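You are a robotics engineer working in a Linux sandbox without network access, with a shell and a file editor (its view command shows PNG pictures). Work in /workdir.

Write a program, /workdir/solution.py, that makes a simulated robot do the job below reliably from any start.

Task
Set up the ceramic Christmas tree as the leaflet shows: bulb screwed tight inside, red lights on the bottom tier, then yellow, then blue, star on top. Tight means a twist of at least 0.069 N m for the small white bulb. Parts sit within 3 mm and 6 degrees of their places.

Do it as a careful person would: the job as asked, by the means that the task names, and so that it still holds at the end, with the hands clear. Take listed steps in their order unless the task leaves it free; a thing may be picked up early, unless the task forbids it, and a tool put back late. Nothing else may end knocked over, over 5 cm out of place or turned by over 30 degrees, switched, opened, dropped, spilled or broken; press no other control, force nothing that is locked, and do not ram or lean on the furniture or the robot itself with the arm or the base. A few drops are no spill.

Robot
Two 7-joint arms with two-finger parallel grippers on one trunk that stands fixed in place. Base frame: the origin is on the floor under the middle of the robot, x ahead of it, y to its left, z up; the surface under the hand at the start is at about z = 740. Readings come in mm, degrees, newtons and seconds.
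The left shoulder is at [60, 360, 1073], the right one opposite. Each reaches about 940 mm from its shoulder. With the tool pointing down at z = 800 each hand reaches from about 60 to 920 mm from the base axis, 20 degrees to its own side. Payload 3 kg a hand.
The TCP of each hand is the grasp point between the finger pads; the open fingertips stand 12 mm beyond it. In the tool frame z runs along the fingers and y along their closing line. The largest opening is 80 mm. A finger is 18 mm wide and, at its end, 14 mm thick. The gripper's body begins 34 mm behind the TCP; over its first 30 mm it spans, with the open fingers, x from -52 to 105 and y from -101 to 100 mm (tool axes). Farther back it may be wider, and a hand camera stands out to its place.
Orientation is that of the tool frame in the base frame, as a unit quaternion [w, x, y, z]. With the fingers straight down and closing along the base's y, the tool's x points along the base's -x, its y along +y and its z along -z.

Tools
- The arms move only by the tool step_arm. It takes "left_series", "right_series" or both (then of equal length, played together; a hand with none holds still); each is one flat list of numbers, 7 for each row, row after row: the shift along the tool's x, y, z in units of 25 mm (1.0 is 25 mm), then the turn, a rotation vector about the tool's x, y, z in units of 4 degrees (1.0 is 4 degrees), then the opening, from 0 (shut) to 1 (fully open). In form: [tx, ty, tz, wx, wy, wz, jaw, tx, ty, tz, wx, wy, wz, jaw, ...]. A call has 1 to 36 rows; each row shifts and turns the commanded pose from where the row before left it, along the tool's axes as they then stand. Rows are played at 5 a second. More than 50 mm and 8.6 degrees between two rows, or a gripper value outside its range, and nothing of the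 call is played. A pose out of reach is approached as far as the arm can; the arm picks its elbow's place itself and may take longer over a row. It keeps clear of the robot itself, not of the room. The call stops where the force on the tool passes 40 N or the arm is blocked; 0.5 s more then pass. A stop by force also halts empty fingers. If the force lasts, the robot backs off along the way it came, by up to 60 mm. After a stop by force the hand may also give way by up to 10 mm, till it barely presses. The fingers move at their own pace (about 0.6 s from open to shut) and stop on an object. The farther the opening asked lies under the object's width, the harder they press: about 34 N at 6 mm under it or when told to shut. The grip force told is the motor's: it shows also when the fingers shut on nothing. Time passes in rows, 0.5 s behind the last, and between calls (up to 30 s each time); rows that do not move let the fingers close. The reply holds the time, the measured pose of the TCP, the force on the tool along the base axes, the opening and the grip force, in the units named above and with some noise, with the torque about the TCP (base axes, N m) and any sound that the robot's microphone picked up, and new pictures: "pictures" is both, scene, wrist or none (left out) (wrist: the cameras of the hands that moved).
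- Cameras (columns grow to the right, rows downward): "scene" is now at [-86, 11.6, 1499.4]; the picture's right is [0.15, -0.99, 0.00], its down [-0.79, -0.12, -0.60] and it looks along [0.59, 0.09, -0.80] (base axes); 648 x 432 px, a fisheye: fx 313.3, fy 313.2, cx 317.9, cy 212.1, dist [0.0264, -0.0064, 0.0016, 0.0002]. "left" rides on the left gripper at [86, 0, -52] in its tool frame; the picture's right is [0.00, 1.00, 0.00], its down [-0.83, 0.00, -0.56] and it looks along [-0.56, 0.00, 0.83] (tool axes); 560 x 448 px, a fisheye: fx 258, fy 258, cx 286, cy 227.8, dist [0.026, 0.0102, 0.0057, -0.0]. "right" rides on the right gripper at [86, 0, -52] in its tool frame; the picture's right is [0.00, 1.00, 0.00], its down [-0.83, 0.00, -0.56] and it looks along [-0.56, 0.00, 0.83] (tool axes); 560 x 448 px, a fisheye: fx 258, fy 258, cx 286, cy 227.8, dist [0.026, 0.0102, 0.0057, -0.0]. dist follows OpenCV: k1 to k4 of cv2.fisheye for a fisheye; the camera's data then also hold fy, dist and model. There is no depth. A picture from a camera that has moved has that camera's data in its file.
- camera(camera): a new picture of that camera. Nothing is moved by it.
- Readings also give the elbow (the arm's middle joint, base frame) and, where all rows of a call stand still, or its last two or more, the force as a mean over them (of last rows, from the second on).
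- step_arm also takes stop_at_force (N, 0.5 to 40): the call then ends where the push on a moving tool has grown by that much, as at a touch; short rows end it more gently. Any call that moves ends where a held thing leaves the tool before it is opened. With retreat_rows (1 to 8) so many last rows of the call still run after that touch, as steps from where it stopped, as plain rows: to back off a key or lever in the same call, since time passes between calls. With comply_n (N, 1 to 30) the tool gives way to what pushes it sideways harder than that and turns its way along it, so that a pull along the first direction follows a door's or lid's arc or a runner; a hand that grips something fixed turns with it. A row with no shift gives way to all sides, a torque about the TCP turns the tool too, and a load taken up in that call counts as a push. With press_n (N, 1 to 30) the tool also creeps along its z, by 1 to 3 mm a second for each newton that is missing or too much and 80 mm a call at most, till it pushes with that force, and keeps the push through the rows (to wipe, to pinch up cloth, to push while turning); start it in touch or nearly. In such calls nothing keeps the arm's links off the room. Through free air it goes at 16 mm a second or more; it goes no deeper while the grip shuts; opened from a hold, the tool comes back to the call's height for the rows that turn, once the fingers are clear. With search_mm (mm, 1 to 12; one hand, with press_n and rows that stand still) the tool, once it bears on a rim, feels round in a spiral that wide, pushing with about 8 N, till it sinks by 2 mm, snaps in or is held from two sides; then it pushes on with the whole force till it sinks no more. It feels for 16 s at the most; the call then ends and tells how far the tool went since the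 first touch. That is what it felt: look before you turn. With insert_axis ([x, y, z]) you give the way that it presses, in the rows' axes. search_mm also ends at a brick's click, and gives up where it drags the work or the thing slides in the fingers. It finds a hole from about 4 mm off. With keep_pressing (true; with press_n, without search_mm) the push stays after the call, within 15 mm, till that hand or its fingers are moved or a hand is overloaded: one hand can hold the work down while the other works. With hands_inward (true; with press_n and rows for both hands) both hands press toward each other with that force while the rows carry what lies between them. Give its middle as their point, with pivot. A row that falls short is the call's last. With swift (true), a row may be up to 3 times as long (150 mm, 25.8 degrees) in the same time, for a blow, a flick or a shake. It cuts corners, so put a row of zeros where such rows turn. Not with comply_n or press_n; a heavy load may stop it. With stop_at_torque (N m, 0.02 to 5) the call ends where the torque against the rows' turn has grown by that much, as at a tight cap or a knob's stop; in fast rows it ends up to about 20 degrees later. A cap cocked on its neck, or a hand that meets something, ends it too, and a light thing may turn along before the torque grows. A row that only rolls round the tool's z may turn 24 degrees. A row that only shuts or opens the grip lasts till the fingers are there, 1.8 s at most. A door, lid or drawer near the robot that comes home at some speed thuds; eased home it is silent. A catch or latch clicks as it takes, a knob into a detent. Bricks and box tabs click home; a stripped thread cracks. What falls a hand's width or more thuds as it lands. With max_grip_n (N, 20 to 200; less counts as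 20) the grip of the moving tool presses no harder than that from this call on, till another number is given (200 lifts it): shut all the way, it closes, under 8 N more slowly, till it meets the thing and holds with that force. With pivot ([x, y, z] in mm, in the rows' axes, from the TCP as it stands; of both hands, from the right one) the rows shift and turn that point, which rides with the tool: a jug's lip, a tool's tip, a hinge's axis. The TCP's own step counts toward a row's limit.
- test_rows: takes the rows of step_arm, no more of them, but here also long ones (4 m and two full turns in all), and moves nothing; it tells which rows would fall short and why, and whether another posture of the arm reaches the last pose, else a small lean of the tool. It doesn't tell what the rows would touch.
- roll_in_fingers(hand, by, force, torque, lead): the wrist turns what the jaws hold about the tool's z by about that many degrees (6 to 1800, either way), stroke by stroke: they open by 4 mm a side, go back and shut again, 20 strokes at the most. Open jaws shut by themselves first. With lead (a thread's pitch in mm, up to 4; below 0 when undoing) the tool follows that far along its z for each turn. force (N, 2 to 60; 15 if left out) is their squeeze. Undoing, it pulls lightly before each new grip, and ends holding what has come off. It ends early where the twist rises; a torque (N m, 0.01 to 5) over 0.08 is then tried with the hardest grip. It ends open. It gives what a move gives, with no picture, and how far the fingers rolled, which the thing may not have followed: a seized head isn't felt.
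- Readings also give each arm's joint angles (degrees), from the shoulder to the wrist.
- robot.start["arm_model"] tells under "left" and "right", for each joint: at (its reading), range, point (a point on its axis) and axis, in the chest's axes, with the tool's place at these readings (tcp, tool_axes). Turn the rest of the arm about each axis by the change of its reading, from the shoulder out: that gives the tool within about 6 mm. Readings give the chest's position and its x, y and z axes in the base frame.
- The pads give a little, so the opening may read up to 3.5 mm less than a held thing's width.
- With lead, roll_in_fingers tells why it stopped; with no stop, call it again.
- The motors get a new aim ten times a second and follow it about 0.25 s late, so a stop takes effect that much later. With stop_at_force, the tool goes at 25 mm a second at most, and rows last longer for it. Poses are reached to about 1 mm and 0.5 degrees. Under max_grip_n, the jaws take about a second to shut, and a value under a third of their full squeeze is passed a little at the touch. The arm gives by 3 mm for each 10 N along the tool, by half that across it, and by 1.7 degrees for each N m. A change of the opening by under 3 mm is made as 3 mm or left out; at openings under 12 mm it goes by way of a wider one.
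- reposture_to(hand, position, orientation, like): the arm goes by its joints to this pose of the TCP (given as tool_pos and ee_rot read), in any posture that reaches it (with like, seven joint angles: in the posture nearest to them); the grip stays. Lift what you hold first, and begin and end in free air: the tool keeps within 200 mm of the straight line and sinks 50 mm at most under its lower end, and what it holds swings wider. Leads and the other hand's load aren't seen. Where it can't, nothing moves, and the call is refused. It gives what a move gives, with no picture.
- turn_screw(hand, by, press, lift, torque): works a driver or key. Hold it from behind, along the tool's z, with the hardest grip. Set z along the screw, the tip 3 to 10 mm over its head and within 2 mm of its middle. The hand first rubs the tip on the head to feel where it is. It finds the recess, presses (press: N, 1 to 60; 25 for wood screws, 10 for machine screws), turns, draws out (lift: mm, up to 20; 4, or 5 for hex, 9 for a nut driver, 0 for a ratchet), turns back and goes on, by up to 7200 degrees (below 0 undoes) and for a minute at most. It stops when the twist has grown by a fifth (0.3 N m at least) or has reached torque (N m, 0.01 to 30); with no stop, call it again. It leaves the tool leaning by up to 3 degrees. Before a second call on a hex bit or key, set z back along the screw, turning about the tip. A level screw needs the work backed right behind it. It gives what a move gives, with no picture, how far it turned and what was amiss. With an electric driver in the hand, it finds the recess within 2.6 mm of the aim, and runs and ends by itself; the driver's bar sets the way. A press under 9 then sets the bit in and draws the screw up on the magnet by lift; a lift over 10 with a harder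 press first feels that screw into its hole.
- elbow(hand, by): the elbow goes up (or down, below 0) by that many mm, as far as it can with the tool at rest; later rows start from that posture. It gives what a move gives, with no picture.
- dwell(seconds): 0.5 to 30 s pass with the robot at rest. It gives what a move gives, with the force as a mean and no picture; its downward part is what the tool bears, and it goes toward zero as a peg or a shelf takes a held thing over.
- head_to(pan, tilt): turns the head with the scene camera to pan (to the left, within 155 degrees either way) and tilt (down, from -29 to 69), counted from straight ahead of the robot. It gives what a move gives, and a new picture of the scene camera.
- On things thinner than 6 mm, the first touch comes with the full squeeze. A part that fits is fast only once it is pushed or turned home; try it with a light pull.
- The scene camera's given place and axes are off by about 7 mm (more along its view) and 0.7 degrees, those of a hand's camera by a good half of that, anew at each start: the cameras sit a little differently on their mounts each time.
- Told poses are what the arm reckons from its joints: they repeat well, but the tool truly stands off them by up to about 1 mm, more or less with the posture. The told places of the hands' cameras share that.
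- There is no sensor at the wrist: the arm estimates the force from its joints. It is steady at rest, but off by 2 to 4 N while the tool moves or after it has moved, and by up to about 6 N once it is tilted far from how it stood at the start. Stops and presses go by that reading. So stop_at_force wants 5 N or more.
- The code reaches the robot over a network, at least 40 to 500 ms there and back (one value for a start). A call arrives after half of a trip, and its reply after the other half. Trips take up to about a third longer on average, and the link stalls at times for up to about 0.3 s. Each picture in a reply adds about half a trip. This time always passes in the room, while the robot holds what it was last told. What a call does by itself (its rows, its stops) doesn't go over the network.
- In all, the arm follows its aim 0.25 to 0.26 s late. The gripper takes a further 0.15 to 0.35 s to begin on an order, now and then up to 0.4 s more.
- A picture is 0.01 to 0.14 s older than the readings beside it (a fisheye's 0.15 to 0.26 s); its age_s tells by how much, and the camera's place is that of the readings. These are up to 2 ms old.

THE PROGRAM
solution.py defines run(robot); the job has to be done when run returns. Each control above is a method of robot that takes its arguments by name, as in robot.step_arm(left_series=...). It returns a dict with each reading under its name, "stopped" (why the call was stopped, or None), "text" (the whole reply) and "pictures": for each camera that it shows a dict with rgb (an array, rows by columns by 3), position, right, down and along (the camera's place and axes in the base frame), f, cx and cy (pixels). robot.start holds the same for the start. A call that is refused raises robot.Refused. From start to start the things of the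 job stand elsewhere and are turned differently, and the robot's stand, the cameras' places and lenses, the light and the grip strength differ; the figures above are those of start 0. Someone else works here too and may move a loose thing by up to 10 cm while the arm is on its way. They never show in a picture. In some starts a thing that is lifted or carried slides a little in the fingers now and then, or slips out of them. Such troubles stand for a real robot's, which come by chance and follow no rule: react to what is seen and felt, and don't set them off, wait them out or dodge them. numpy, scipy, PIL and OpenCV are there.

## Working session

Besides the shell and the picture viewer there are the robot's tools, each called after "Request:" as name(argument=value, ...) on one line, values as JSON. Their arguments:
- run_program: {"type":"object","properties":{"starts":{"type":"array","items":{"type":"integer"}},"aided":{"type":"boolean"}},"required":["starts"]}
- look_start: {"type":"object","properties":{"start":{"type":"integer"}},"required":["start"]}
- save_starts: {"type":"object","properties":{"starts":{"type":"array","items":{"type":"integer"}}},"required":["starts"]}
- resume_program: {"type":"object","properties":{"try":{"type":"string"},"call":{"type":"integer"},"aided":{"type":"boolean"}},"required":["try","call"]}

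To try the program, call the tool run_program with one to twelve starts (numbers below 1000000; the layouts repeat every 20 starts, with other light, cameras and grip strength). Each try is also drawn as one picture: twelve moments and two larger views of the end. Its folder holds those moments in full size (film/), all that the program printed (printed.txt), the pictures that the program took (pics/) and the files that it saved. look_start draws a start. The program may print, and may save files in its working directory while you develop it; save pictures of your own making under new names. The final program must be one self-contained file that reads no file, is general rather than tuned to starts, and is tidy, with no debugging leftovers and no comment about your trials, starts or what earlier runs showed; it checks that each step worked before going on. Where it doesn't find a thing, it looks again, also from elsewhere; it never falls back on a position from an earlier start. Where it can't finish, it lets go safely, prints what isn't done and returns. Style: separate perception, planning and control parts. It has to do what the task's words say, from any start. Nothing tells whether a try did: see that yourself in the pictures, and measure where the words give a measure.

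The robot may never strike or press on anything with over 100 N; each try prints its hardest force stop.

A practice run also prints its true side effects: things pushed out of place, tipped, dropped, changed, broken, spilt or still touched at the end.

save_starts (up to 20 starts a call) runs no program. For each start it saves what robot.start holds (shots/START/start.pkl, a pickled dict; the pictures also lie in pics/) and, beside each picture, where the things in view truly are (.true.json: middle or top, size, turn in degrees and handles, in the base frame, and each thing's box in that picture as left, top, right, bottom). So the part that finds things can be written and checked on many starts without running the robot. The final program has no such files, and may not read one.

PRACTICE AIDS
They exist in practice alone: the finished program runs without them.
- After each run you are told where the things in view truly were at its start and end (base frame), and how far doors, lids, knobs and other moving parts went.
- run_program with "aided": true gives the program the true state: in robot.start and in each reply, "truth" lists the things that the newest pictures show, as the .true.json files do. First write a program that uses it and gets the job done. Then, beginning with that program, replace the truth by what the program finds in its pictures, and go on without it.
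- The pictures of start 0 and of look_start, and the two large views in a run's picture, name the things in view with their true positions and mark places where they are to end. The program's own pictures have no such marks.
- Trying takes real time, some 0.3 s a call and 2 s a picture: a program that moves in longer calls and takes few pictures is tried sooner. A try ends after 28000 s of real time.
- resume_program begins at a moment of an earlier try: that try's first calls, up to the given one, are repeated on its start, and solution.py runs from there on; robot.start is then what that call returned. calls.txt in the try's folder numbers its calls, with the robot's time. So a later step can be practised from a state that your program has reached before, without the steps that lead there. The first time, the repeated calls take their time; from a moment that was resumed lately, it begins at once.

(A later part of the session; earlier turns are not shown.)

```bash
cd /workdir/dev; wc -l src/*.py; cat build.sh; cat src/00_head.py src/10_geometry.py src/20_things.py
```

```text
   18 src/00_head.py
  204 src/10_geometry.py
  117 src/20_things.py
  235 src/30_perception.py
  268 src/32_finding.py
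  194 src/40_planning.py
  105 src/50_control.py
 1141 total
#!/bin/bash
# build.sh [final | extra files...]
cd /workdir/dev
cat src/*.py > core.py
if [ "$1" = final ]; then cp core.py ../solution.py; else cat core.py "$@" recorder.py > ../solution.py; fi
python3 -c "import ast;ast.parse(open('/workdir/solution.py').read())" && wc -l ../solution.py
"""Sets up the ceramic Christmas tree: bulb, tree, red, yellow and blue lights, star.

Lengths are in mm and angles in degrees. The file has five parts: geometry and the
shapes of the things, perception, planning, control, and the job that ties them together.
"""
import copy
import itertools

import cv2
import numpy as np
from scipy import ndimage
from scipy.spatial.transform import Rotation


class Setback(Exception):
    """A step did not work; it may be tried again after another look."""


# ======================================================================================
# Geometry
# ======================================================================================

X, Y, Z = np.eye(3)


def unit(v):
    return v / (np.linalg.norm(v, axis=-1, keepdims=True) + 1e-12)


def turn(axis, angle=1.0):
    return Rotation.from_rotvec(np.asarray(axis, float) * angle, degrees=True).as_matrix()


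def angle_between(a, b):
    return np.degrees(np.arccos(np.clip(unit(a) @ unit(b), -1, 1)))


def heading_of(v):
    return np.degrees(np.arctan2(v[1], v[0]))


def flat_distance(a, b):
    return np.hypot(a[0] - b[0], a[1] - b[1])


def ramp(values, low, high):
    return np.clip((values - low) / (high - low), 0, 1)


def grid(*axes):
    """All combinations of the values, one per row."""
    return np.stack(np.meshgrid(*axes, indexing="ij"), -1).reshape(-1, len(axes)).astype(float)


def ring(radius, height, count=20, first=0.0):
    a = np.radians(first + np.arange(count) * 360 / count)
    return np.stack([radius * np.cos(a), radius * np.sin(a), np.full(count, height)], 1)


class Pose:
    """A frame: its origin p and its axes, the columns of R."""

    def __init__(self, p=(0, 0, 0), R=np.eye(3)):
        self.p, self.R = np.array(p, float), np.array(R, float)

    @classmethod
    def along(cls, p, axis):
        """The frame whose z is the axis and whose y is level."""
        axis = unit(axis)
        y = Y if axis[2] > 0.9999 else unit(np.cross(axis, Z))
        return cls(p, np.stack([np.cross(y, axis), y, axis], 1))

    @property
    def axis(self):
        return self.R[:, 2]

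    @property
    def tilt(self):
        return angle_between(self.axis, Z)

    def __matmul__(self, other):
        return Pose(self.apply(other.p), self.R @ other.R)

    def inverse(self):
        return Pose(-self.R.T @ self.p, self.R.T)

    def apply(self, points):
        return np.asarray(points, float) @ self.R.T + self.p

    def local(self, points):
        return (np.asarray(points, float) - self.p) @ self.R

    def moved(self, shift):
        """Shifted along the base axes."""
        return Pose(self.p + shift, self.R)

    def stepped(self, shift=(0, 0, 0), rotation=(0, 0, 0)):
        """Shifted along and turned about its own axes."""
        return self @ Pose(shift, turn(rotation))

    def step_to(self, other):
        """The shift and the rotation vector, in its own axes, that lead to the other pose."""
        rotation = Rotation.from_matrix(self.R.T @ other.R).as_rotvec(degrees=True)
        return self.local(other.p), rotation

    def path_to(self, other, shift_step, turn_step):
        """Evenly spaced poses up to and with the other one."""
        shift, rotation = self.step_to(other)
        count = 1 + int(max(np.linalg.norm(shift) / shift_step,
                            np.linalg.norm(rotation) / turn_step))
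        return [self.stepped(shift * k / count, rotation * k / count) for k in range(1, count + 1)]


class Shape:
    """A solid with convex pieces (sets of points) and a distance(points)."""

    def hides(self, eye, points):
        """Which of the points lie behind it, as seen from the eye."""
        ways, left = unit(eye - points), np.linalg.norm(eye - points, axis=1)
        points, hidden = points.copy(), np.zeros(len(points), bool)
        while len(live := np.flatnonzero((left > 0) & ~hidden)):
            gaps = self.distance(points[live])
            hidden[live] = gaps < 0
            points[live] += np.maximum(gaps, 3)[:, None] * ways[live]
            left[live] -= np.maximum(gaps, 3)
        return hidden


class Block(Shape):
    """A box, between two corners."""

    def __init__(self, low, high, frame=Pose()):
        self.low, self.high = np.minimum(low, high), np.maximum(low, high)
        self.frame = frame
        self.pieces = [frame.apply(grid(*zip(self.low, self.high)))]

    def distance(self, points):
        local = self.frame.local(points)
        outside = np.maximum(self.low - local, local - self.high)
        return np.linalg.norm(np.maximum(outside, 0), axis=-1) + np.minimum(outside.max(-1), 0)

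    def hides(self, eye, points):
        eye = self.frame.local(eye)
        ways = self.frame.local(points) - eye + 1e-9
        low, high = (self.low - eye) / ways, (self.high - eye) / ways
        enters, leaves = np.minimum(low, high).max(-1), np.maximum(low, high).min(-1)
        return (enters < leaves) & (enters < 1) & (leaves > 0)

    def surface(self, spacing):
        points = grid(*[np.linspace(a, b, 2 + int((b - a) / spacing))
                        for a, b in zip(self.low, self.high)])
        return self.frame.apply(points[((points == self.low) | (points == self.high)).any(1)])


class Lathe(Shape):
    """A solid of revolution about z, made of convex sections of (radius, height) points."""

    BORDER = 30

    def __init__(self, *sections):
        self.pieces = [np.vstack([ring(r, h, 20 if r < 15 else 40) for r, h in section])
                       for section in sections]
        radius, self.height = np.vstack(sections).max(0)
        self.cell = 0.2 if radius < 15 else 0.5
        size = np.array([self.height + 2 * self.BORDER, radius + self.BORDER]) / self.cell
        solid = np.zeros(size.astype(int), np.uint8)
        for section in sections:
            outline = np.array([(0, section[0][1]), *section, (0, section[-1][1])], float)
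            cv2.fillPoly(solid, [np.int32(np.round((outline + (0, self.BORDER)) / self.cell))], 1)
        self.field = self.cell * (ndimage.distance_transform_edt(1 - solid)
                                  - ndimage.distance_transform_edt(solid))

    def distance(self, points):
        at = np.stack([points[..., 2] + self.BORDER, np.hypot(points[..., 0], points[..., 1])], -1)
        cell = np.clip(at / self.cell + 0.5, 0, np.array(self.field.shape) - 1).astype(int)
        within = self.field[cell[..., 0], cell[..., 1]]
        beyond = np.linalg.norm(at - cell * self.cell, axis=-1)
        return np.where(beyond > self.cell, np.hypot(within, beyond), within)


class Union(Shape):
    """Several shapes as one; its outline may be given apart from them."""

    def __init__(self, shapes, pieces=None):
        self.shapes = shapes
        self.pieces = pieces or [piece for shape in shapes for piece in shape.pieces]

    def distance(self, points):
        return np.min([shape.distance(points) for shape in self.shapes], axis=0)


class Balls(Shape):
    def __init__(self, centres, radii):
        self.centres, self.radii = centres, radii
        self.pieces = [centres + radii[:, None], centres - radii[:, None]]

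    def distance(self, points):
        gaps = np.linalg.norm(points[..., None, :] - self.centres, axis=-1) - self.radii
        return gaps.min(-1)


class Thing:
    """A shape that stands somewhere. A floor is a thing that others rest on."""

    def __init__(self, name, shape, pose, floor=False):
        self.name, self.shape, self.pose, self.floor = name, shape, pose, floor

    def points(self):
        return self.pose.apply(np.vstack(self.shape.pieces))

    @property
    def middle(self):
        corners = np.vstack(self.shape.pieces)
        return self.pose.apply((corners.min(0) + corners.max(0)) / 2)

    def distance(self, points):
        return self.shape.distance(self.pose.local(points))

    def hides(self, eye, points):
        return self.shape.hides(self.pose.local(eye), self.pose.local(points))


# ======================================================================================
# The things of the job and the hand. A part's origin is the middle of its lower end.
# ======================================================================================

PEG = Lathe([(1.7, 0), (2.3, 0.8), (2.3, 11)],
            [(4.8, 11), (5.7, 13), (5.8, 19), (5.6, 23.5), (4.5, 28), (2.7, 31.5), (0.5, 34)])
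BULB = Lathe([(2.9, 0), (5.6, 3), (5.6, 13)],
             [(7.3, 13), (9.7, 19), (10.5, 27), (10.1, 34), (7.6, 41), (4.6, 45), (2.2, 47)])
BASE = Lathe([(62.3, 6.6), (62.4, 9), (46, 24)], [(44, 24), (48.4, 33.4)], [(29, 33), (29, 42)],
             [(62, 0), (62, 6.6)])
TREE = Lathe([(86, 0), (88, 8), (60, 35)], [(60, 35), (68, 42), (38, 75)],
             [(38, 75), (45, 84), (21, 114)], [(21, 114), (27, 120), (12.5, 150)],
             [(12.5, 150), (17.5, 156), (7, 187)])
SOCKET = Lathe([(10.1, 34), (10.1, 37.5)])
STEM_LENGTH = 11
SOCKET_HEIGHT = 38          # the mouth of the lamp socket, over the base's foot
BULB_ON_THREAD = 33         # the bulb's lower end before it is screwed in, over the base's foot
TREE_SEAT = 34              # the tree's foot, over the base's foot
STAR_MIDDLE = 35


def star_shape():
    """A five-pointed star in the x-z plane, on a collar and a stem."""
    def corner(radius, angle, y):
        return (radius * np.sin(np.radians(angle)), y,
                STAR_MIDDLE + radius * np.cos(np.radians(angle)))

    arms = [np.array([corner(r, a + da, side * y) for side in (-1, 1)
                      for r, da, y in ((21, 0, 2.5), (9.5, -36, 2.5), (9.5, 36, 2.5), (0, 0, 5))])
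            for a in range(0, 360, 72)]
    foot = Lathe([(1.9, 0), (2.3, 0.7), (2.3, 11)], [(5, 11), (5, 25)])
    return Union([foot, Block((-20, -5, 18), (20, 5, 56))], foot.pieces + arms)


STAR = star_shape()

# The mouths of the holes in the tree's frame. The star stands along the tree's x.
HOLES = np.vstack([ring(81.5, 16.5, 5, -90), ring(59.3, 57.7, 4, 45), ring(39.7, 97.4, 3, -90),
                   [(0, 0, 186)]])
HOLE_PARTS = ["red"] * 5 + ["yellow"] * 4 + ["blue"] * 3 + ["star"]
COLOURS = ("red", "yellow", "blue")

# The tray's frame: the middle of its felt, with y along it and the racks toward -y.
TRAY_HEIGHT = 9
TRAY = Block((-130, -421, -TRAY_HEIGHT), (130, 421, 0))
RACKS = [Block((32, -280, 0), (58, -140, 14)), Block((-28, -330, 0), (-2, -140, 14)),
         Block((-88, -380, 0), (-62, -140, 14)), Block((30, -380, 0), (70, -340, 14)),
         Block((-90, 345, 0), (-50, 385, 16))]
TABLE_HEIGHT = 740          # roughly; the tray gives it exactly
REACH_X, REACH_Y = (200, 1050), (-720, 720)
TABLE = Block((-3000, -3000, -500), (3000, 3000, 0))

# The leaflet's frame: the middle of its lower edge, with x toward its back.
LEAFLET = Union([Block((0, -210, 0), (4, 210, 297), Pose((0, 0, 5), turn(Y, 30))),
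                 Block((3, -210, 0), (270, 210, 8)), Block((90, -210, 0), (220, 210, 150))])

SHAPES = {"red": PEG, "yellow": PEG, "blue": PEG, "star": STAR, "bulb": BULB, "base": BASE,
          "tree": TREE, "tray": TRAY, "leaflet": LEAFLET}

# Small parts: the height of their bulk, and the colour and the widths of the blobs they make.
BULK = {"red": 20, "yellow": 20, "blue": 20, "star": 31, "bulb": 29}
FEATURES = {"red": "red", "yellow": "gold", "blue": "blue", "star": "gold", "bulb": "white"}
BLOB_WIDTHS = {"red": (6, 24), "yellow": (6, 24), "blue": (6, 24), "star": (12, 45),
               "bulb": (14, 36)}

# What shows of each thing: groups of pieces that may cover each other, each with its feature.
LOOKS = {"red": [[("red", piece) for piece in PEG.pieces]],
         "yellow": [[("gold", piece) for piece in PEG.pieces]],
         "blue": [[("blue", piece) for piece in PEG.pieces]],
         "star": [[("gold", piece) for piece in STAR.pieces]],
         "bulb": [[("tan", BULB.pieces[0]), ("bright", BULB.pieces[1])]],
         "base": [[("bright", piece) for piece in BASE.pieces[:3]], [("dark", SOCKET.pieces[0])]],
         "tree": [[("green", piece) for piece in TREE.pieces]],
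         "tray": [[("tan", block.pieces[0])] for block in (TRAY, *RACKS)],
         "leaflet": [[("bright", LEAFLET.pieces[0])]]}

DOWN = np.diag([-1.0, 1.0, -1.0])
FULLY_OPEN = 80
CAMERA_MOUNT = Pose((86, 0, -52), turn(Y, -34.3) @ turn(Z, 90))


def pointing(heading, lean=0.0):
    """Fingers down, the camera facing the heading; a positive lean lowers the camera."""
    return turn(Z, heading) @ turn(Y, -lean) @ DOWN


def finger_blocks(opening):
    """The fingertips first, then their shanks, in the tool frame."""
    y = opening / 2
    return [Block((-x, side * (y + inner), low), (x, side * (y + outer), high))
            for x, inner, outer, low, high in ((9, 0, 14.5, -6, 12), (10, 6, 21, -14, -6),
                                               (10.5, 11, 27, -36, -14))
            for side in (-1, 1)]


# Edges of the hand that its camera sees: from, to, and the way toward the dark side. Those of a
# finger count their y from its pad's face.
FINGER_EDGES = [((8.7, 9.26, -4), (8.7, 9.26, 7), -Y), ((8.7, 14.38, -4), (8.7, 14.38, 7), Y),
                ((8.7, 11, 9.5), (8.7, 12.7, 9.5), Z), ((9.5, 16.93, -9), (9.5, 23.46, -19), Y),
                ((10.3, 25.28, -24), (10.3, 25.28, -29), Y), ((-8.1, 2, -6.1), (-8.1, 7, -6.1), X)]
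BODY_EDGE = ((14.3, 4, -34.8), (14.3, 85, -34.8), Z)

HAND_BLOCKS = [Block((-22, -101, -50), (22, 101, -34)), Block((-32, -103, -103), (32, 103, -50)),
               Block((-52, -22, -82), (-30, 22, -44)), Block((27, -12, -100), (90, 12, -66)),
               Block((-16, -13, -26), (16, 17, 4), CAMERA_MOUNT),
               Block((-44, -44, -160), (44, 44, -103)), Block((-30, -90, -160), (30, 90, -105))]


def seat(tree, hole):
    """The pose of a part that sits in the hole."""
    return tree.pose.stepped(HOLES[hole] - STEM_LENGTH * Z)


def hand_as_things(tool, opening, body=HAND_BLOCKS):
    return [Thing("hand", block, tool) for block in finger_blocks(opening) + body]
```

```bash
cd /workdir/dev; cat src/30_perception.py
```

```text
# ======================================================================================
# Perception
# ======================================================================================

def feature_map(rgb, name):
    """How much each pixel looks like the named feature; an edge of it is a step of about 1."""
    red, green, blue = np.log(cv2.GaussianBlur(np.float32(rgb), (0, 0), 0.6) + 8).transpose(2, 0, 1)
    warm, cold = red - green, blue - green
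    if name == "red":
        return ramp(warm, 0.5, 1.1)
    if name == "blue":
        return ramp(cold, 0.25, 0.65)
    if name == "gold":
        return ramp(-cold, 0.75, 1.15) * ramp(warm, -0.1, 0.1) * ramp(-warm, -1.1, -0.8)
    if name == "green":
        return ramp(-warm, 0.15, 0.4) * ramp(-cold, 0.1, 0.3)
    if name == "tan":
        return ramp(-cold, 0.22, 0.42) * ramp(warm, 0.02, 0.12)
    if name == "white":
        plain = ramp(cold, -0.35, -0.25) * ramp(-cold, -0.3, -0.15)
        return plain * ramp(blue - cv2.morphologyEx(blue, cv2.MORPH_OPEN, np.ones((61, 61))), .2, .5)
    if name == "pale":
        return ramp(blue - np.median(blue), 0.25, 0.55)
    if name in ("bright", "dark"):
        return np.exp(blue / 2) * (0.3 if name == "bright" else -0.3)
    if name in ("hole", "near hole"):
        spots = dark_spots(np.exp(np.minimum(red, green))) / 15
        return spots if name == "hole" else cv2.dilate(spots, np.ones((5, 5)))
    raise KeyError(name)


def dark_spots(image):
    """The least curvature of the brightness, at the scale where it is greatest."""
    answers = []
    for scale in (1.0, 1.5, 2.2, 3.2):
        smooth = cv2.GaussianBlur(image, (0, 0), scale)
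        xx, xy, yy = (cv2.Sobel(smooth, -1, 2 - k, k) / 4 for k in range(3))
        answers.append(((xx + yy) / 2 - np.hypot((xx - yy) / 2, xy)) * scale ** 2)
    return np.max(answers, 0)


class View:
    """A picture of a hand's fisheye camera, with the pose it was taken from."""

    IMAGE_CIRCLE = 275

    def __init__(self, picture, tool, mount, opening):
        self.rgb, self.tool, self.opening = np.asarray(picture["rgb"]), tool, opening
        self.camera = tool @ mount
        self.focus = np.array([picture["f"], picture["fy"]])
        self.centre = np.array([picture["cx"], picture["cy"]])
        self.lens = [*np.asarray(picture["dist"])[::-1], 1]
        self.screens = hand_as_things(tool, opening, HAND_BLOCKS[:1])
        self.maps = {}

    def project(self, points):
        local = self.camera.local(points)
        off_axis = np.hypot(local[..., 0], local[..., 1]) + 1e-9
        angle = np.arctan2(off_axis, local[..., 2])
        scale = angle * np.polyval(self.lens, angle ** 2) / off_axis
        return local[..., :2] * scale[..., None] * self.focus + self.centre

    def rays(self, pixels):
        flat = (np.asarray(pixels, float) - self.centre) / self.focus
        angle = bent = np.linalg.norm(flat, axis=-1, keepdims=True) + 1e-9
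        for _ in range(6):
            angle = bent / np.polyval(self.lens, angle ** 2)
        return np.concatenate([flat / bent * np.sin(angle), np.cos(angle)], -1) @ self.camera.R.T

    def sees(self, points, others=()):
        """Which points are in the picture, and hidden neither by a hand nor by the other things."""
        pixels = self.project(points)
        seen = ((pixels > 3) & (pixels < np.subtract(self.rgb.shape[1::-1], 4))).all(-1)
        seen &= np.linalg.norm(pixels - self.centre, axis=-1) < self.IMAGE_CIRCLE
        for thing in (*self.screens, *others):
            seen[seen] = ~thing.hides(self.camera.p, points[seen])
        return seen

    def map(self, feature):
        if feature not in self.maps:
            self.maps[feature] = feature_map(self.rgb, feature)
        return self.maps[feature]

    def sample(self, feature, pixels):
        return ndimage.map_coordinates(self.map(feature), [pixels[..., 1], pixels[..., 0]], order=1)

    def normals(self, points, along):
        """Unit vectors in the picture, across the lines through the points."""
        tangents = unit(self.project(points + 0.05 * unit(along)) - self.project(points))
        return tangents[:, ::-1] * (1, -1)

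    def trace(self, feature, points, normals, reach):
        """Where, along the normals, the feature ends, and how sharply it does (0 to 1)."""
        pixels, offsets = self.project(points), np.arange(-reach - 2, reach + 2.1, 0.5)
        profiles = self.sample(feature, pixels[:, None] + offsets[:, None] * normals[:, None])
        fall = -6 * ndimage.gaussian_filter1d(profiles, 1.5, axis=1, order=1)
        best = 4 + (fall * (1 - 0.5 * (offsets / (reach + 2)) ** 2))[:, 4:-4].argmax(1)
        before, at, after = (fall[np.arange(len(best)), best + k] for k in (-1, 0, 1))
        nudge = np.clip((after - before) / np.maximum(4 * at - 2 * (before + after), 1e-6), -1, 1)
        return pixels + (offsets[best] + nudge / 2)[:, None] * normals, ramp(at, 0.15, 0.6)


def vote(views, feature, points, others=()):
    """How much of the feature the views show at the points, and how many of them see each."""
    seen = np.array([view.sees(points, others) for view in views])
    values = np.array([view.sample(feature, view.project(points)) for view in views])
    return (values * seen).sum(0) / np.maximum(seen.sum(0), 1), seen.sum(0)


# ---- Fitting models to edges

def silhouette(view, pose, pieces):
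    """For each convex piece, points on its outline that no other one covers, with their normals."""
    pieces = [pose.apply(piece) for piece in pieces]
    eye = Pose.along(view.camera.p, np.vstack(pieces).mean(0) - view.camera.p)

    def flatten(points):
        local = eye.local(points)
        return local[:, :2] / np.maximum(local[:, 2:], 1)

    loops = [piece[cv2.convexHull(np.float32(flatten(piece)), returnPoints=False).ravel()]
             for piece in pieces]
    outlines = []
    for loop in loops:
        sides = np.roll(loop, -1, 0) - loop
        lengths = np.linalg.norm(view.project(loop + sides) - view.project(loop), axis=1)
        marks = np.linspace(0, lengths.sum(), int(np.clip(lengths.sum() / 2.5, 12, 120)), False)
        position = np.interp(marks + 1e-3, np.r_[0, lengths.cumsum()], np.arange(len(loop) + 1))
        side = np.minimum(position.astype(int), len(loop) - 1)
        points = loop[side] + (position - side)[:, None] * sides[side]
        free = np.ones(len(points), bool)
        for other in (flatten(other) for other in loops if other is not loop):
            outward = unit(np.roll(other, -1, 0) - other)[:, ::-1] * (1, -1)
            outside = np.einsum("nkd,kd->nk", flatten(points)[:, None] - other, outward).max(1)
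            free &= outside > 0.7 / view.focus[0]
        outlines.append((points[free], view.normals(points[free], sides[side[free]])))
    return outlines


def edges_of(name, others=()):
    """The function that lists a thing's edges in a view: feature, points and outward normals."""
    def edges(view, pose):
        for group in LOOKS[name]:
            features, pieces = zip(*group)
            for feature, (points, normals) in zip(features, silhouette(view, pose, pieces)):
                seen = view.sees(points, others)
                yield feature, points[seen], normals[seen]
    return edges


def solve(misfit, start, spread):
    """The parameters that make the misfits small, and stray from zero by about their spread."""
    x, nudges = start / spread, 1e-3 * np.eye(len(spread))
    for _ in range(2):
        errors, *nudged = (np.concatenate(misfit((x + d) * spread)) for d in (0, *nudges))
        slopes, step = (np.transpose(nudged) - errors[:, None]) / 1e-3, np.zeros(len(x))
        for _ in range(5):
            weighted = slopes.T / np.sqrt(1 + (errors + slopes @ step) ** 2)
            step = -np.linalg.solve(weighted @ slopes + np.eye(len(x)), weighted @ errors + x)
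        x = x + step
    return x * spread


def fit_edges(views, edges, place, spread, reaches=(5, 3, 2)):
    """Moves a model, set by place(parameters, view), till its edges lie on those in the views.

    Gives the parameters and the share of its edges that the views bear out. One more
    parameter takes up the blur that makes all outlines a little wider or narrower.
    """
    def misfit(x):
        poses = {view: place(x[:-1], view) for view in views}
        return [(((view.project(poses[view].apply(points)) - found) * normals).sum(1) + x[-1])
                * sharpness * 2 for view, points, found, normals, sharpness in traces]

    x, spread = np.zeros(len(spread) + 1), np.array([*spread, 0.4])
    for reach in reaches:
        traces = []
        for view in views:
            pose = place(x[:-1], view)
            for feature, points, normals in edges(view, pose):
                found, sharpness = view.trace(feature, points, normals, reach)
                traces.append((view, pose.local(points), found, normals, sharpness))
        count = sum(len(trace[1]) for trace in traces)
        if count < 8:
            return x[:-1], 0.0
        # Neighbouring points err together: an outline counts as a few measurements only.
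        x = solve(misfit, x, spread * min(1, np.sqrt(4 * len(traces) / count)))
    sharpness = np.concatenate([trace[-1] for trace in traces])
    return x[:-1], np.mean((sharpness > 0.3) & (abs(np.concatenate(misfit(x))) < 2.5 * sharpness))


def adjusted(pose, x, pivot):
    """The pose, shifted by x[:3] and turned by x[3:6] about the pivot, in the outer frame's axes."""
    rotation = turn(x[3:6])
    return Pose(pivot + x[:3] + rotation @ (pose.p - pivot), rotation @ pose.R)


def reaches_for(views, point, errors):
    """How many pixels to search, for errors of so many mm at the point."""
    scale = max(view.focus[0] / np.linalg.norm(view.camera.p - point) for view in views)
    return [max(2, round(2 * error * scale) / 2) for error in errors]


def fit_thing(views, thing, spread, reaches=(5, 3, 2), others=()):
    """The thing's pose as the views show it, and how well they bear it out."""
    middle = thing.middle
    x, quality = fit_edges(views, edges_of(thing.name, others),
                           lambda x, view: adjusted(thing.pose, x, middle), spread, reaches)
    return adjusted(thing.pose, x, middle), quality


def fit_mount(views):
    """Where the camera sits on the hand, from views of its fingers at several openings."""
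    def edges(view, pose):
        lines = [(*edge, view.opening / 2, 5) for edge in FINGER_EDGES] + [(*BODY_EDGE, 0, 4)]
        for (first, last, dark, shift, count), mirror in itertools.product(lines, (1, -1)):
            flip = np.array([1, mirror, 1])
            points = pose.apply((np.linspace(first, last, count) + shift * Y) * flip)
            normals = view.normals(points, points[-1] - points[0])
            darker = view.project(points + 0.1 * pose.R @ (dark * flip)) - view.project(points)
            yield "bright", points, normals * np.sign((darker * normals).sum(1, keepdims=True))

    def mount(x):
        return CAMERA_MOUNT.stepped(x[:3], x[3:])

    def attempt(rough):
        x, quality = fit_edges(
            views, edges, lambda x, view: view.camera @ mount(rough + x).inverse(),
            (3, 3, 5, 0.3, 0.3, 0.3), (12, 7, 4, 2, 2))
        return mount(rough + x), quality

    return max((attempt(np.array([dx, dy, 0, 0, 0, 0]))
                for dx, dy in ((0, 0), (4, 0), (-4, 0), (0, 4), (0, -4))), key=lambda fit: fit[1])
```

```bash
cd /workdir/dev; cat src/32_finding.py
```

```text
# ---- Finding the things

def find_footprint(views, feature, pieces, height, yaws=(0,), others=()):
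    """The level pose at which the pieces, seen from above, match the feature best."""
    cell = 4
    xs, ys = np.arange(*REACH_X, cell), np.arange(*REACH_Y, cell)
    share, count = vote(views, feature, grid(xs, ys, [height]), others)
    surely, maybe = (np.float32(np.where(count > 1, share, unknown)).reshape(len(xs), -1)
                     for unknown in (0, 0.7))
    half = int(np.linalg.norm(np.vstack(pieces)[:, :2], axis=1).max() / cell) + 8
    best = (0.15, None)
    for yaw in yaws:
        inside = np.zeros((2 * half + 1, 2 * half + 1), np.float32)
        for piece in pieces:
            corners = np.int32(np.round((piece @ turn(Z, yaw).T)[:, 1::-1] / cell)) + half
            cv2.fillConvexPoly(inside, cv2.convexHull(corners), 1)
        around = cv2.dilate(inside, np.ones((11, 11))) - cv2.dilate(inside, np.ones((3, 3)))
        match = (cv2.filter2D(surely, -1, inside / inside.sum())
                 - cv2.filter2D(maybe, -1, around / around.sum()))
        i, j = np.unravel_index(match.argmax(), match.shape)
        if match[i, j] > best[0]:
            best = (match[i, j], Pose((xs[i], ys[j], 0), turn(Z, yaw)))
    if best[1] is None:
        raise Setback(f"nothing {feature} of the right size is in sight")
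    return best[1]


def confirmed(views, name, pose, spread, reaches, least, others=()):
    """The thing, fitted to the views from a rough pose; it must show well enough."""
    pose, quality = fit_thing(views, Thing(name, SHAPES[name], pose), spread, reaches, others)
    if quality < least:
        raise Setback(f"the {name} is not to be seen where it was expected")
    return Thing(name, SHAPES[name], pose)


def find_tray(views):
    top = TABLE_HEIGHT + TRAY_HEIGHT
    pose = find_footprint(views, "tan", [rack.pieces[0] for rack in RACKS], top + 12,
                          range(0, 360, 2))
    return confirmed(views, "tray", pose.moved(top * Z), (5, 5, 5, 0.01, 0.01, 1), (8, 5, 3, 2), 0.4)


def find_leaflet(views, table):
    lower_part = LEAFLET.pieces[0] * (0.12, 1, 1)
    pose = find_footprint(views, "pale", [lower_part], table + 5, range(-60, 61, 3))
    return confirmed(views, "leaflet", pose.moved(table * Z), (15, 15, 0.5, 0.01, 0.01, 4),
                     (16, 10, 5, 3), 0.4)


def find_base(views, table, others):
    pose = find_footprint(views, "pale", BASE.pieces[:1], table + 20, others=others)
    return confirmed(views, "base", pose.moved((table + 5) * Z), (8, 8, 6, 5, 5, 0.01),
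                     (10, 7, 4, 3, 2), 0.6, others)


def holes_in_sight(view, tree):
    """The holes that the view looks into."""
    mouths, above = tree.pose.apply(HOLES), tree.pose.apply(HOLES + 6 * Z)
    steep = unit(view.camera.p - mouths) @ tree.pose.axis > 0.5
    return np.flatnonzero(steep & view.sees(mouths) & view.sees(above, [tree]))


def darkest_spot(view, pixel, reach):
    """The middle of the clearest hole near the pixel, or None."""
    offsets = grid(*[np.arange(-reach, reach + 0.1, 0.5)] * 2)
    values = view.sample("hole", pixel + offsets)
    best = offsets[values.argmax()]
    if values.max() < 0.35 or np.abs(best).max() == reach:
        return None
    offsets = np.round(pixel + best) + grid(*[np.arange(-2, 3)] * 2)
    values = view.sample("hole", offsets)
    return np.average(offsets, 0, np.maximum(values - 0.6 * values.max(), 0))


def fit_holes(views, tree, filled, spread, pivot=None, reaches=(6, 3)):
    """The tree's pose as its empty holes show it, and the share of them that bear it out."""
    def misfit(x):
        pose = adjusted(tree.pose, x, pivot)
        return [(view.project(pose.apply(HOLES[k])) - pixel) * 2 for view, k, pixel in found]

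    pivot = tree.pose.p if pivot is None else pivot
    x, spread = np.zeros(6), np.array(spread, float)
    expected = [(view, k) for view in views for k in holes_in_sight(view, tree) if k not in filled]
    for reach in reaches:
        pose = adjusted(tree.pose, x, pivot)
        found = [(view, k, darkest_spot(view, view.project(pose.apply(HOLES[k])), reach))
                 for view, k in expected]
        found = [sighting for sighting in found if sighting[2] is not None]
        if not found:
            return tree.pose, 0.0
        x = solve(misfit, x, spread)
    agreeing = np.sum(np.linalg.norm(misfit(x), axis=1) < 4)
    return adjusted(tree.pose, x, pivot), agreeing / len(expected)


def search_tree(views, rough, heights):
    """The tree's pose near the rough place, at the turn where its holes or lights match best."""
    shifts, yaws = np.arange(-6, 7, 3), np.arange(0, 360, 3)
    places = grid(rough[0] + shifts, rough[1] + shifts, heights)
    turns = np.array([turn(Z, yaw) for yaw in yaws])
    scores = np.zeros((len(yaws), len(places)))
    for view, (hole, part) in itertools.product(views, zip(HOLES, HOLE_PARTS)):
        scores += np.maximum(*(
            view.sample(feature, view.project((turns @ point)[:, None] + places)).clip(0, 1)
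            for feature, point in (("near hole", hole), (FEATURES[part], hole + 10 * Z))))
    i, j = np.unravel_index(scores.argmax(), scores.shape)
    return Pose(places[j], turns[i])


def find_tree(views, table, others):
    """The tree, and which of its holes are filled."""
    rough = find_footprint(views, "green", TREE.pieces[:1], table + 35, others=others)
    tree = confirmed(views, "tree", rough.moved((table + 20) * Z), (15, 15, 20, 0.01, 0.01, 0.01),
                     (20, 14, 9, 5), 0.2)
    heights = table + np.array([0, TRAY_HEIGHT, TREE_SEAT, TRAY_HEIGHT + TREE_SEAT])
    tree.pose = search_tree(views, tree.pose.p, heights[np.argsort(abs(heights - tree.pose.p[2]))[:2]])
    filled = {k for k, part in enumerate(HOLE_PARTS) if vote(
        views, FEATURES[part], seat(tree, k).apply([BULK[part] * Z]), [tree])[0] > 0.5}
    if len(filled) < len(HOLES):
        tree.pose, quality = fit_holes(views, tree, filled, (3, 3, 2, 0.5, 0.5, 2))
        if quality < 0.5:
            raise Setback("the tree's holes are not to be seen")
    return tree, filled


def find_spots(views, feature, widths, heights, others):
    """Places where blobs of such a width line up in the views, the surest first."""
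    lines = []
    for view in views:
        _, _, stats, centres = cv2.connectedComponentsWithStats(np.uint8(view.map(feature) > 0.5))
        for area, ray in zip(stats[1:, cv2.CC_STAT_AREA], view.rays(centres[1:])):
            ranges = (heights - view.camera.p[2]) / min(ray[2], -0.05)
            width = np.sqrt(area) * ranges / view.focus[0]
            points = view.camera.p + ranges[:, None] * ray
            lines.append(points[(width > widths[0]) & (width < widths[1]) & (ranges < 700)])
    spots = []
    for points in filter(len, lines):
        share, count = vote(views, feature, points)
        points = points[share * count > 1.5]
        if len(points):
            share, count = vote(views, feature, points, others)
            evidence = (share - 0.55) * count
            if evidence.max() > 0.7:
                spots.append((evidence.max(), points[evidence > 0.9 * evidence.max()].mean(0)))
    kept = []
    for _, point in sorted(spots, key=lambda spot: -spot[0]):
        if all(np.linalg.norm(point - other) > widths[1] / 2 for other in kept):
            kept.append(point)
    return kept


def identify(views, name, centre, others):
    """The pose of a small part whose bulk lies about the centre, and how well it fits.

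    It may stand, lie one way or the other, or, less likely, lean on something.
    """
    def likeliest(headings, tilt):
        turns = [turn(Z, heading) @ turn(Y, tilt) @ turn(Z, roll)
                 for heading in headings for roll in rolls]
        poses = [Pose(centre - BULK[name] * R[:, 2], R) for R in turns]
        scores = np.zeros(len(poses))
        for feature, piece in LOOKS[name][0]:
            core = (0.8 * piece + 0.2 * piece.mean(0))[::1 + len(piece) // 24]
            scores += vote(views, FEATURES[name] if feature == "bright" else feature,
                           np.array([pose.apply(core) for pose in poses]))[0].mean(1)
        return poses[scores.argmax()]

    rolls = range(0, 180, 15) if name == "star" else [0]
    around = np.arange(0, 360, 15)
    lying = likeliest(around, 90)
    flipped = likeliest(heading_of(lying.axis) + np.arange(135, 226, 15), 90)
    reaches = reaches_for(views, centre, (5, 3, 1.5, 1))
    fits = []
    for pose, sway, favour in ((likeliest([0], 0), 1.5, 0.03), (lying, 6, 0), (flipped, 6, 0),
                               (likeliest(around, 40), 20, -0.08)):
        pose, quality = fit_thing(views, Thing(name, SHAPES[name], pose), (4, 4, 4, sway, sway, 20),
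                                  reaches, others)
        fits.append((pose, quality + favour))
    return max(fits, key=lambda fit: fit[1])


def find_parts(views, name, table, large, small, racks):
    """The parts of that name that the views show apart from the known things, the surest first."""
    found = []
    for spot in find_spots(views, FEATURES[name], BLOB_WIDTHS[name], table + np.arange(3, 250, 2),
                           large):
        open_views = [view for view in views if view.sees(spot[None], large)[0]]
        if len(open_views) < 2 or min(thing.distance(spot) for thing in large + small) < 3:
            continue
        pose, quality = identify(open_views, name, spot, racks)
        part = Thing(name, SHAPES[name], pose)
        if quality > 0.45 and min(thing.distance(part.points()).min() for thing in large) > -3:
            found.append((quality, part))
    parts = []
    for _, part in sorted(found, key=lambda pair: -pair[0]):
        if all(other.distance(part.middle) > 2 for other in small + parts):
            parts.append(part)
    return parts


class Scene:
    """What is known of the things on the table."""

    def __init__(self, views):
        self.tray = find_tray(views)
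        self.tray.floor = True
        self.table = Thing("table", TABLE, self.tray.pose.stepped(-TRAY_HEIGHT * Z), floor=True)
        self.racks = [Thing("rack", rack, self.tray.pose) for rack in RACKS]
        self.leaflet = find_leaflet(views, self.height)
        self.bulb_in = False
        self.update(views)

    def update(self, views):
        """Finds anew all that can move."""
        self.tree, self.filled = find_tree(views, self.height, [self.leaflet])
        if self.tree_up:
            self.base = Thing("base", BASE, self.tree.pose.stepped(-TREE_SEAT * Z))
        else:
            self.base = find_base(views, self.height, [self.leaflet, self.tree])
        self.loose = []
        for name in ("star", "bulb", *COLOURS):
            if self.wanted(name):
                self.loose += find_parts(views, name, self.height,
                                         [self.leaflet, self.tree, self.base],
                                         self.loose + self.mounted(), self.racks)[:self.wanted(name)]

    @property
    def height(self):
        return self.table.pose.p[2]

    @property
    def tree_up(self):
        return self.tree.pose.p[2] > self.height + TREE_SEAT - 10

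    def empty_holes(self, name):
        return [k for k, part in enumerate(HOLE_PARTS) if part == name and k not in self.filled]

    def wanted(self, name):
        """How many parts of that name are still to be put in."""
        return int(not self.bulb_in and not self.tree_up) if name == "bulb" else len(
            self.empty_holes(name))

    def parts(self, name):
        return [part for part in self.loose if part.name == name]

    def mounted(self):
        """The parts that are in their places and can be seen."""
        parts = [Thing(HOLE_PARTS[k], SHAPES[HOLE_PARTS[k]], seat(self.tree, k)) for k in self.filled]
        if self.bulb_in and not self.tree_up:
            parts.append(Thing("bulb", BULB, self.base.pose.stepped(BULB_ON_THREAD * Z)))
        return parts

    def things(self, without=()):
        return [thing for thing in (self.table, self.tray, *self.racks, self.leaflet, self.base,
                                    self.tree, *self.loose, *self.mounted()) if thing not in without]

    def floor_under(self, point):
        """The height of the table or tray below the point."""
        over_tray = self.tray.distance(np.array([*point[:2], self.height + TRAY_HEIGHT / 2])) < 0
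        return self.height + TRAY_HEIGHT * over_tray

    def with_tree_at(self, pose):
        """A copy of the scene, with the tree elsewhere."""
        other = copy.copy(self)
        other.tree = Thing("tree", TREE, pose)
        return other
```

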